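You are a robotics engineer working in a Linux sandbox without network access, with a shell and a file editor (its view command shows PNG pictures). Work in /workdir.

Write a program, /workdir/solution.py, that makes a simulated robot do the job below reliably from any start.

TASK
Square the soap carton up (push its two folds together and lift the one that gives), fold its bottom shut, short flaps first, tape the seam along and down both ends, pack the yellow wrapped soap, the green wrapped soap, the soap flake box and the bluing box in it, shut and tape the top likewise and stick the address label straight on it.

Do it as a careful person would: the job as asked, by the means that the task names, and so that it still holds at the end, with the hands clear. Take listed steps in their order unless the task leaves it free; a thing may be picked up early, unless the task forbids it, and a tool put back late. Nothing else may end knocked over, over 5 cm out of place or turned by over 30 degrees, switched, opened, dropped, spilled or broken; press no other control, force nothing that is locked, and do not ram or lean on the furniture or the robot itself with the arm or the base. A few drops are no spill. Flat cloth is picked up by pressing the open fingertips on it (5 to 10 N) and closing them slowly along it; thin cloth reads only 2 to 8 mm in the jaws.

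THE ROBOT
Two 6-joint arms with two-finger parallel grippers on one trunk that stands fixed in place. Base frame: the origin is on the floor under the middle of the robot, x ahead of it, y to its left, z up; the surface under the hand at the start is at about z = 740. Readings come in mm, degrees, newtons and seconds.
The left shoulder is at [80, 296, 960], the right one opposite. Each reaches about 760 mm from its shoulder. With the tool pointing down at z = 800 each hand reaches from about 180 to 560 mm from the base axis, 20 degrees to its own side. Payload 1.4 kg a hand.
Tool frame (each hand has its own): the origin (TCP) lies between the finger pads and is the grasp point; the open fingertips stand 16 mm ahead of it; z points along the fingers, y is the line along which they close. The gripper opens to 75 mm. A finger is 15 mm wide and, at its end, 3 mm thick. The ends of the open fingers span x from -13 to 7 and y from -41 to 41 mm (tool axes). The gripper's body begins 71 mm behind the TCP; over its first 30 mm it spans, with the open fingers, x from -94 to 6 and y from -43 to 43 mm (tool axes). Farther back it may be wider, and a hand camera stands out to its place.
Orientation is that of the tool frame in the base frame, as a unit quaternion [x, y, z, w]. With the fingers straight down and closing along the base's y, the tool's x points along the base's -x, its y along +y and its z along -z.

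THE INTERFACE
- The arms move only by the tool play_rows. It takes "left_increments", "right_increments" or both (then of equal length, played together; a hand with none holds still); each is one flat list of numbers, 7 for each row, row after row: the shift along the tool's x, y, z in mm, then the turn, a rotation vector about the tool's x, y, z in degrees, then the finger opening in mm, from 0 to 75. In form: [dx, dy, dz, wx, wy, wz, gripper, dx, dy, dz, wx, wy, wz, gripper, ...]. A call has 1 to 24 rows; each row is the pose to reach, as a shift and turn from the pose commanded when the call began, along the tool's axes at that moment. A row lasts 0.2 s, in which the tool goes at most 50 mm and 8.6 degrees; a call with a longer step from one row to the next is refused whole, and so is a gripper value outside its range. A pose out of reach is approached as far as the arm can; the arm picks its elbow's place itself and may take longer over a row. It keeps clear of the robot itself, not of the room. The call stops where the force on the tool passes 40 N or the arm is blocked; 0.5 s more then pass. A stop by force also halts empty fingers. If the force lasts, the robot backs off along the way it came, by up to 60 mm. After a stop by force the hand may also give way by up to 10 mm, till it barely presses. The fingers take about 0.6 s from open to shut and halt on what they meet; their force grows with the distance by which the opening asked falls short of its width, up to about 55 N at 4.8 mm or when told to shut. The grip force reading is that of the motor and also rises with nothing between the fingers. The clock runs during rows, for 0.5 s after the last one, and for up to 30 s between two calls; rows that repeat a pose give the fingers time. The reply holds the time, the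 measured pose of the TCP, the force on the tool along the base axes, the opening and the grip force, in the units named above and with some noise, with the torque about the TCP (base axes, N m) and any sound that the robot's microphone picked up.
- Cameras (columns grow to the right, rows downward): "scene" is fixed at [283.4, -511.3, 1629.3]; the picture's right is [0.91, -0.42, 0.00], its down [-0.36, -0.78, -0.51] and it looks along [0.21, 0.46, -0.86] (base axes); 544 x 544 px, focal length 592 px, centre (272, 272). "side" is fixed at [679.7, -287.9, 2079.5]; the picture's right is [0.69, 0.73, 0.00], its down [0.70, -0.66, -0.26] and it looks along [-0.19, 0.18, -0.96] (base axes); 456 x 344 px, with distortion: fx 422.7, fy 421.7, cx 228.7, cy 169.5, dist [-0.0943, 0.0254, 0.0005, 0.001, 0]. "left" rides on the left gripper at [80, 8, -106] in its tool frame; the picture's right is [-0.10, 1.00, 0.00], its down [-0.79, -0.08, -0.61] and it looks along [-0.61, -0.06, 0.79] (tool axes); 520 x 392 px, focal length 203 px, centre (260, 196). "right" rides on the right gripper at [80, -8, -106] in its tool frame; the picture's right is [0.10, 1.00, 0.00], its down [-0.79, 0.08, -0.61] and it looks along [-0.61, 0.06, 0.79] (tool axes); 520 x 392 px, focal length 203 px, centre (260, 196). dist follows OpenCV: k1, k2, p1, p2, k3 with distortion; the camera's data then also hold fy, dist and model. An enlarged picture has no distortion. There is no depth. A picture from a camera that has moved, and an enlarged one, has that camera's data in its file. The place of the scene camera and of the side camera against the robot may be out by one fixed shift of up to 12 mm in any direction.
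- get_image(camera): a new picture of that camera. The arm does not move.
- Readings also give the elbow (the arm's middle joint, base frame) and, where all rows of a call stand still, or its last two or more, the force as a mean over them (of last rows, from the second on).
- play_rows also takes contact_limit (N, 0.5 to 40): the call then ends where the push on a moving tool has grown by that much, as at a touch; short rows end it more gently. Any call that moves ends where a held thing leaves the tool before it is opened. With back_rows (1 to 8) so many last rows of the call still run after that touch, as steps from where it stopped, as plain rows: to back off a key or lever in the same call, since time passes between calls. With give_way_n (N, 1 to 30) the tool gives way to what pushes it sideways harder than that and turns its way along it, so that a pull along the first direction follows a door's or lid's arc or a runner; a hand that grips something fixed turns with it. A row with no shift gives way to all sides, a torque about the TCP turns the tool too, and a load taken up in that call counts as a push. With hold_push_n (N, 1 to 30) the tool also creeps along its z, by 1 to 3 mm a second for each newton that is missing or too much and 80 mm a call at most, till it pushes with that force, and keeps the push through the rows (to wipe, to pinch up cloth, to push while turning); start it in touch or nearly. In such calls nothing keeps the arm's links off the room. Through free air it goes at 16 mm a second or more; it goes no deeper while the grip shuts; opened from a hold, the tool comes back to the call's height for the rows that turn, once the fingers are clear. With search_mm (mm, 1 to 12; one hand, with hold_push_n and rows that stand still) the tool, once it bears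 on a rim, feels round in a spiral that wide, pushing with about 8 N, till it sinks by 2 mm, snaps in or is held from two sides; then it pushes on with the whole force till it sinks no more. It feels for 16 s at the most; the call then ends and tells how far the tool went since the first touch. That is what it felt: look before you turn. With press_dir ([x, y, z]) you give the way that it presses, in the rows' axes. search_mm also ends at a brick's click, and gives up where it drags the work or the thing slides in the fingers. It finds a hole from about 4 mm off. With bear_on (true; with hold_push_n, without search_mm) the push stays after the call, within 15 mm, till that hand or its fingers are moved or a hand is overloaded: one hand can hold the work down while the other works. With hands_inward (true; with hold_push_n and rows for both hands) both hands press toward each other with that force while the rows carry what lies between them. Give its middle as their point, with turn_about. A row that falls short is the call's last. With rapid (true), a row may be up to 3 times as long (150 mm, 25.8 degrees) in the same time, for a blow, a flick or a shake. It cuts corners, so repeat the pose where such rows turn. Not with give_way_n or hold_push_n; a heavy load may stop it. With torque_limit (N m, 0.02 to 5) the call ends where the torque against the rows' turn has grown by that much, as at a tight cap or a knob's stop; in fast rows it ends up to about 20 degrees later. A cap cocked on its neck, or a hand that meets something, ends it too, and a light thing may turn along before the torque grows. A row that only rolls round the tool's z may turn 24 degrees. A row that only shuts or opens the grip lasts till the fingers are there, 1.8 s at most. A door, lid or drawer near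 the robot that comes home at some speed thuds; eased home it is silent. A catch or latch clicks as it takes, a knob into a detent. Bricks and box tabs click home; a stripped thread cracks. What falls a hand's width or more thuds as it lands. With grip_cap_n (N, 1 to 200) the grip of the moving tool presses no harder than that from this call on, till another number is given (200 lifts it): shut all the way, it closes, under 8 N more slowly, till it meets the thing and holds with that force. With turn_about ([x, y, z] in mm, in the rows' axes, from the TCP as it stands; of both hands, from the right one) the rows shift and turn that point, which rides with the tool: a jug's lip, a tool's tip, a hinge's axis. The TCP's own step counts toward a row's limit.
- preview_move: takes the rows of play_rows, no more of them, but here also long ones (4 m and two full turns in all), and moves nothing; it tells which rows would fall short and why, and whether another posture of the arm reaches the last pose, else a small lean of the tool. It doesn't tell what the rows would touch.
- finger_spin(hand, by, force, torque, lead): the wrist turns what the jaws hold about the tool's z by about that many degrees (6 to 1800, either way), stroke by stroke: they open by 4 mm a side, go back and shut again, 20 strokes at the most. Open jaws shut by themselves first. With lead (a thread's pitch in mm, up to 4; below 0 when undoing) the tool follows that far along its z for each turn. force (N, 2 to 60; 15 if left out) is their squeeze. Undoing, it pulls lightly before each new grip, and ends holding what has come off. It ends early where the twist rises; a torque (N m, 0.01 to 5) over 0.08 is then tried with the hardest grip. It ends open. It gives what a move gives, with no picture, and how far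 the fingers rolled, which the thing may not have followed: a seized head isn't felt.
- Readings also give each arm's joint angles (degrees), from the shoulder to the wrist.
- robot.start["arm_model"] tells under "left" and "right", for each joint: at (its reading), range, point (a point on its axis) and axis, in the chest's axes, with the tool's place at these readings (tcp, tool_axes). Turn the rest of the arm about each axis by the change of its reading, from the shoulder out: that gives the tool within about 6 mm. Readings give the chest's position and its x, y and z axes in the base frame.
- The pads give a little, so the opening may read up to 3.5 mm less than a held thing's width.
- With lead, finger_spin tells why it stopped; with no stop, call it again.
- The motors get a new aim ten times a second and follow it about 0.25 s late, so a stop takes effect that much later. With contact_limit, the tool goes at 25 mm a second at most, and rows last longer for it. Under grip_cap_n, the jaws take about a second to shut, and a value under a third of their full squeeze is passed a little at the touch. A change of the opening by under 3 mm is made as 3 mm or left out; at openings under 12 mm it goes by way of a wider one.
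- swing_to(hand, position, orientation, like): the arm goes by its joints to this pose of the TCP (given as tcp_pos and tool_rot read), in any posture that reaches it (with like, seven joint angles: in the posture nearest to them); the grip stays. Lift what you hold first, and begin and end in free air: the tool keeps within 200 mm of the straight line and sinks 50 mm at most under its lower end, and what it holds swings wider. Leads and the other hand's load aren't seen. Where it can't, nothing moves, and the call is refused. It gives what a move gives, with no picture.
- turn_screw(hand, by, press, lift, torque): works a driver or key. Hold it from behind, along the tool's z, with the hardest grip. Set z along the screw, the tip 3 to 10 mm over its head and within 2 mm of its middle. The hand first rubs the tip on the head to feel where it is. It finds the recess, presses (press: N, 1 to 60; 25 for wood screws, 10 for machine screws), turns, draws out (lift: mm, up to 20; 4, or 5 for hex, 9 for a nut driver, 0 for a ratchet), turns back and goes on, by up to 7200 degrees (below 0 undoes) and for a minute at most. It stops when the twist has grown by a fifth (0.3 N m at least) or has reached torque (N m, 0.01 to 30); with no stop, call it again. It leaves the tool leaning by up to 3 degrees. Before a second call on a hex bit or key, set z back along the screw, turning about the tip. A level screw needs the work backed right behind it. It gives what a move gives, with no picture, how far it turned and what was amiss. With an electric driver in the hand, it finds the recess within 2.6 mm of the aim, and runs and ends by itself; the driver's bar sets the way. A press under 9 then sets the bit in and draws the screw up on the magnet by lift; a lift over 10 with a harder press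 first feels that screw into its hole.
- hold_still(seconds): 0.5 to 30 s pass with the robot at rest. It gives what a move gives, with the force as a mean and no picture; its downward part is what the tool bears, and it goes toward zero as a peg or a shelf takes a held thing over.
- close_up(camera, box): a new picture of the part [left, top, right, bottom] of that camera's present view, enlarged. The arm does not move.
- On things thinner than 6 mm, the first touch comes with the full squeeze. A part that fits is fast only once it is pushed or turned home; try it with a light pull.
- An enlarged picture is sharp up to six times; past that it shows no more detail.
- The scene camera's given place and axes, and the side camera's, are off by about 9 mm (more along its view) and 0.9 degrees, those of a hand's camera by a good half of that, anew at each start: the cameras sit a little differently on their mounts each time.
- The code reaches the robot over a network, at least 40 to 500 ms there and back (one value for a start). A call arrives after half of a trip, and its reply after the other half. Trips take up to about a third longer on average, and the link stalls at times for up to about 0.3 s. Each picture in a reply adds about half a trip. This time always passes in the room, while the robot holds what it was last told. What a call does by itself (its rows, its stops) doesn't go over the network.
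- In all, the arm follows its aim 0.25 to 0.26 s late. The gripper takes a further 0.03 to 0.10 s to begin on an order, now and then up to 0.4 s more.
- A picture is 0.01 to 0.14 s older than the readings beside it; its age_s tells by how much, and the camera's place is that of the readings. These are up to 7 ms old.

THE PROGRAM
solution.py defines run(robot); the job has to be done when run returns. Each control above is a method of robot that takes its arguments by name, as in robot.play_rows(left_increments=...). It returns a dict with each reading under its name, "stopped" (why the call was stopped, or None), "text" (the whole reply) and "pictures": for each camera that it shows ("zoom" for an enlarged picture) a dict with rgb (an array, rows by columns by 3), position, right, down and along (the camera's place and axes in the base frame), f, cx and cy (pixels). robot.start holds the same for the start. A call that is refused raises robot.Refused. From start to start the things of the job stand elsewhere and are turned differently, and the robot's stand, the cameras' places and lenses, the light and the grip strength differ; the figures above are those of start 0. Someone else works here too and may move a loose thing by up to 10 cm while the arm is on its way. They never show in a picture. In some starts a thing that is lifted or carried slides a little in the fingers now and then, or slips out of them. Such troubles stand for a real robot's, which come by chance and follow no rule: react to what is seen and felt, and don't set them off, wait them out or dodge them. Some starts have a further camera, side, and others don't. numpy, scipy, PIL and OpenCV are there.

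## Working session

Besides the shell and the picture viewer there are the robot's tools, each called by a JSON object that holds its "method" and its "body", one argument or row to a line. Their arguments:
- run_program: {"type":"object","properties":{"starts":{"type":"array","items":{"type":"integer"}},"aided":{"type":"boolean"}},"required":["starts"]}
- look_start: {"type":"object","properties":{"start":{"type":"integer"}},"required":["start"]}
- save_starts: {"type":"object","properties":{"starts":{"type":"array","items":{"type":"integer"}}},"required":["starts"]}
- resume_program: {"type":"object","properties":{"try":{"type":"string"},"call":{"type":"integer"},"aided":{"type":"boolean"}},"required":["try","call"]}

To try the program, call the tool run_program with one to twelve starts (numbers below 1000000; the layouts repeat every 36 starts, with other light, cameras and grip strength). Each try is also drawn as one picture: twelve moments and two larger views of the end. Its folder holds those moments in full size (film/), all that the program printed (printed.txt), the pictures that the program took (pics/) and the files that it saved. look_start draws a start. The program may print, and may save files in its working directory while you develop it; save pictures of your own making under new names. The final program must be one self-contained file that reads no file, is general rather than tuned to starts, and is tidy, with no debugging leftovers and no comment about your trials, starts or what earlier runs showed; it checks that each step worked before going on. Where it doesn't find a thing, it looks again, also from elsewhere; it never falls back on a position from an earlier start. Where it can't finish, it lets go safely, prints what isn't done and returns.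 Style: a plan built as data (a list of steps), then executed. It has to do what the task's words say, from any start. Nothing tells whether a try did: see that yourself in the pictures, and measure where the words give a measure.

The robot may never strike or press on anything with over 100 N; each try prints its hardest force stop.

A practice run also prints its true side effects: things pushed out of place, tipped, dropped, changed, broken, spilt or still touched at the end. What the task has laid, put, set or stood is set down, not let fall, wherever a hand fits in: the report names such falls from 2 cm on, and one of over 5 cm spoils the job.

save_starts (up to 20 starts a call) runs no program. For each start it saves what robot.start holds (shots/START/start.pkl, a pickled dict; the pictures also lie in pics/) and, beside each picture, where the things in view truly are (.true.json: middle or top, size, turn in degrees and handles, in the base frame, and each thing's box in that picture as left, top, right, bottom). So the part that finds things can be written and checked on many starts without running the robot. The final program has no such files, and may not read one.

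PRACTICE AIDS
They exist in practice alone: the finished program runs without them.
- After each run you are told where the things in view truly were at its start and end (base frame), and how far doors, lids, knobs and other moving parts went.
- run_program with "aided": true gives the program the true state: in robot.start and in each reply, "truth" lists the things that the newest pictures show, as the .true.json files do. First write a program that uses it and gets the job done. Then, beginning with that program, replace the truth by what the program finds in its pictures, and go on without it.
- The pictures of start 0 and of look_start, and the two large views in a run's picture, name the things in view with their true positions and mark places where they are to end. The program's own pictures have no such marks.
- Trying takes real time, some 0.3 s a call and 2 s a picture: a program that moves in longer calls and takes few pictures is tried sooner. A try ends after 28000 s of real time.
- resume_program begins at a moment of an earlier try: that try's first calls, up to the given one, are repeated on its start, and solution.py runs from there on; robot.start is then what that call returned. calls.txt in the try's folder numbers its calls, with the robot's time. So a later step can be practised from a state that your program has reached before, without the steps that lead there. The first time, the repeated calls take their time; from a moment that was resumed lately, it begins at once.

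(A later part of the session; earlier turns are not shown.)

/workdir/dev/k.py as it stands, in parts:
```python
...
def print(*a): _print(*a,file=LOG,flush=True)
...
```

View /workdir/dev/t.png

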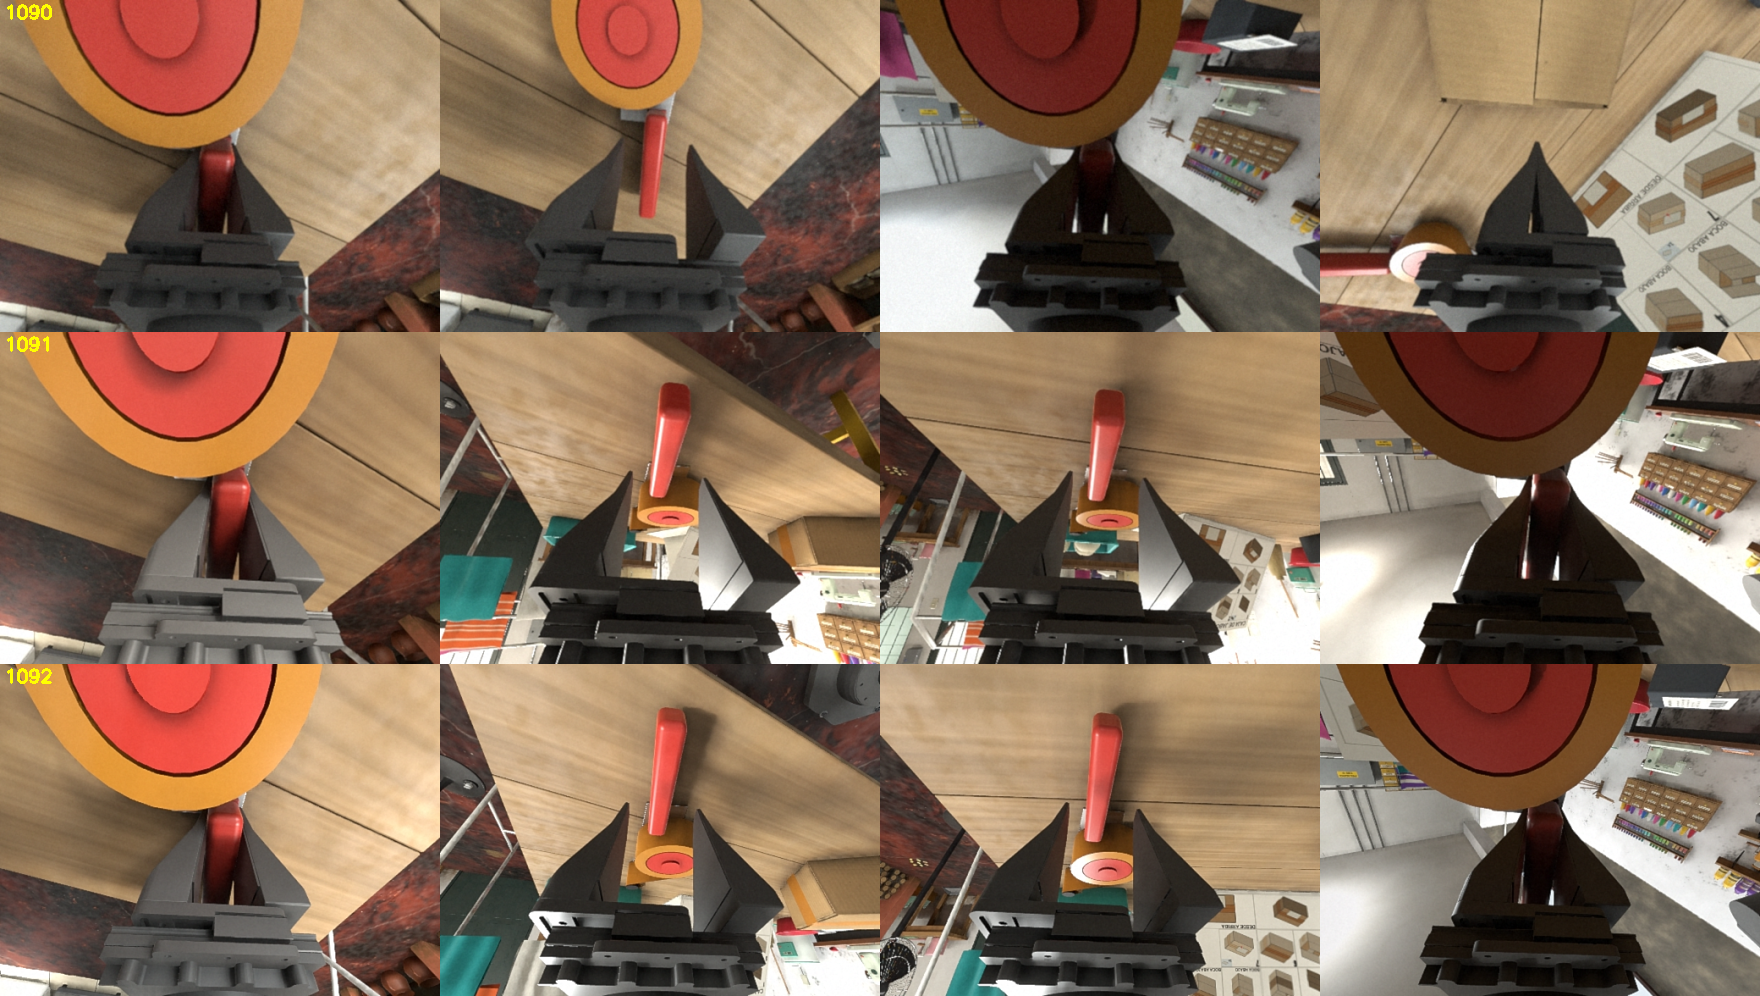

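```bash
cd /workdir; ls runs/093_start1090/film; python3 - <<'E'
import cv2, numpy as np, glob
d='runs/093_start1090/'
fs=[d+'pics/603_zoom.png',d+'pics/617_right.png',d+'pics/637_zoom.png']+sorted(glob.glob(d+'film/*'))[-3:]
print(fs)
ims=[cv2.resize(cv2.imread(f),(600,500),interpolation=cv2.INTER_AREA) for f in fs]
cv2.imwrite('dev/t.png',np.vstack([np.hstack(ims[:3]),np.hstack(ims[3:])]))
E
```

```text
00_0s.png
01_64s.png
02_102s.png
03_144s.png
04_208s.png
05_293s.png
06_365s.png
07_509s.png
08_706s.png
09_923s.png
10_1025s.png
11_1146s.png
['runs/093_start1090/pics/603_zoom.png', 'runs/093_start1090/pics/617_right.png', 'runs/093_start1090/pics/637_zoom.png', 'runs/093_start1090/film/09_923s.png', 'runs/093_start1090/film/10_1025s.png', 'runs/093_start1090/film/11_1146s.png']
```

View /workdir/dev/t.png

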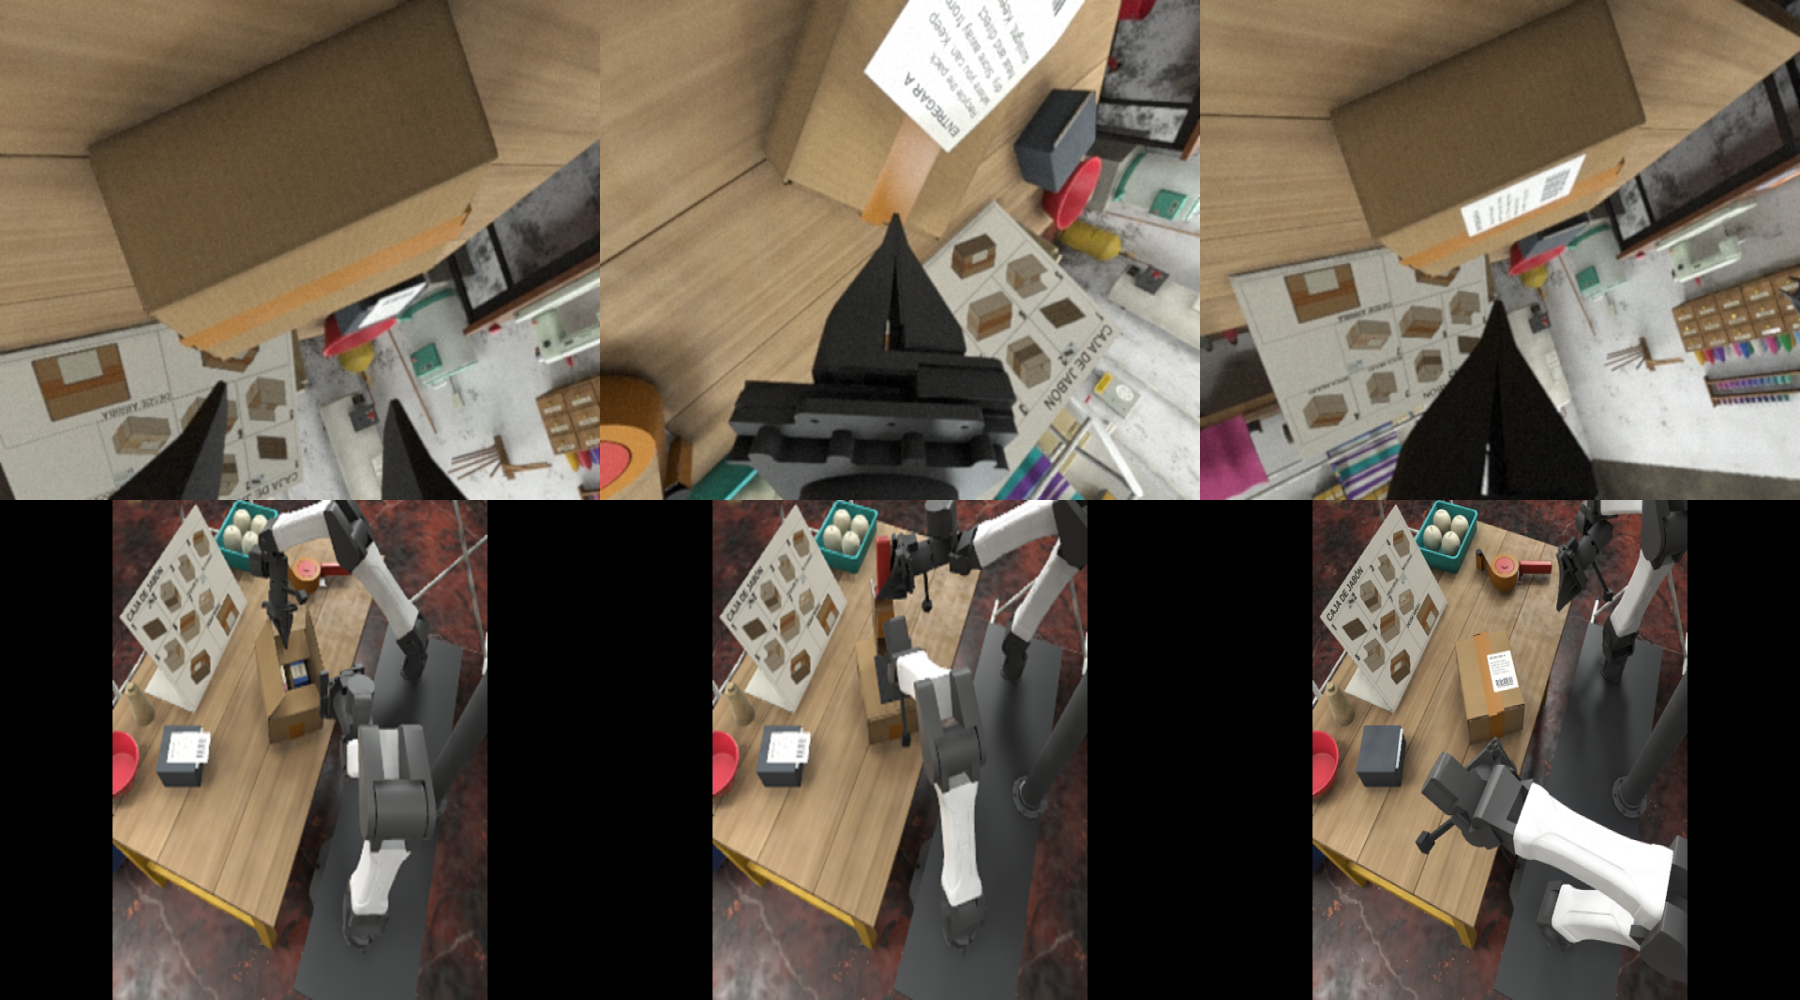

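View /workdir/runs/093_start1090/film.png

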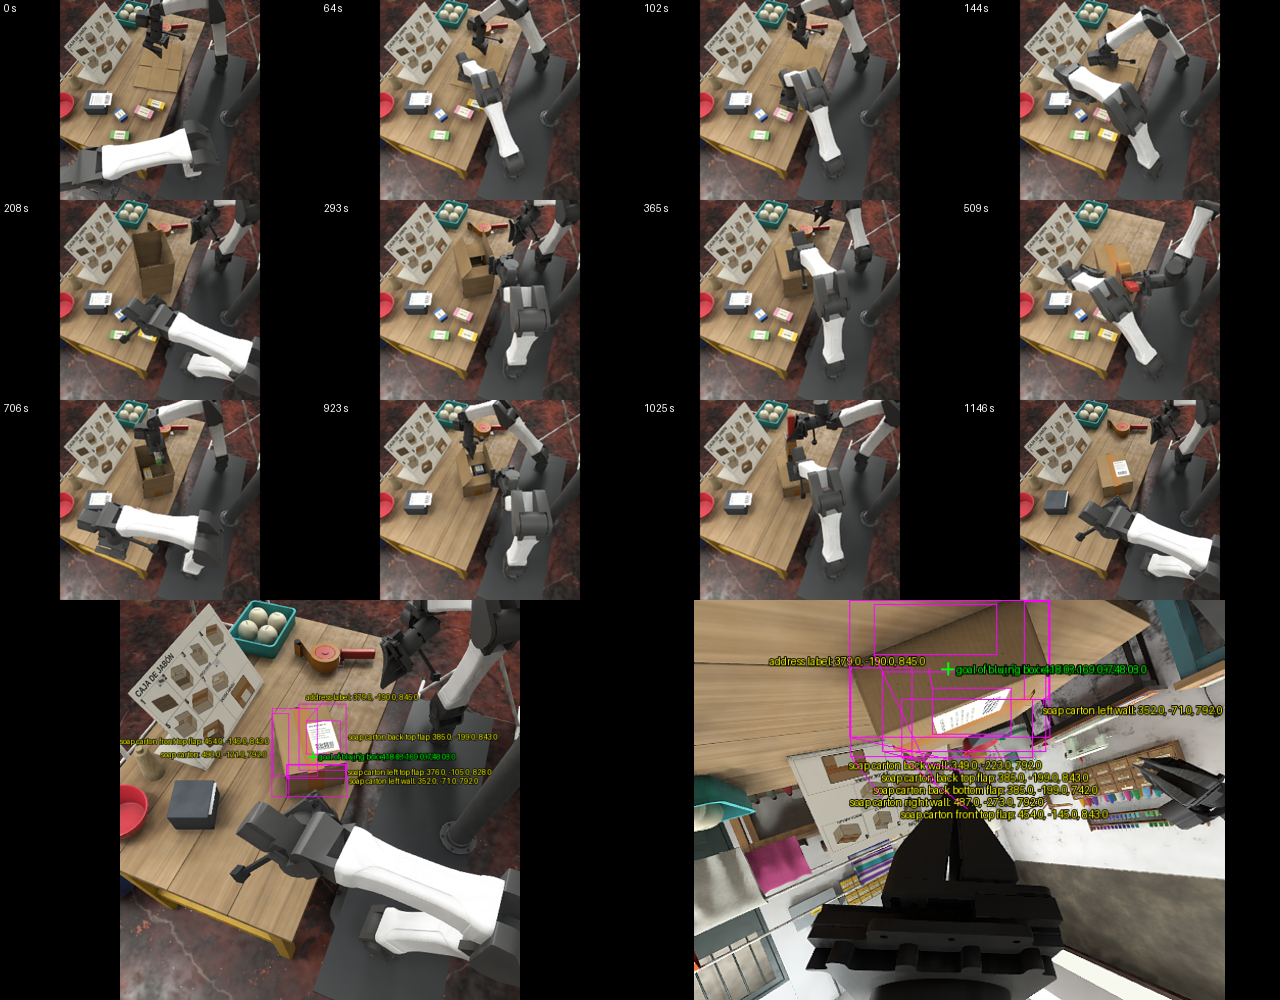

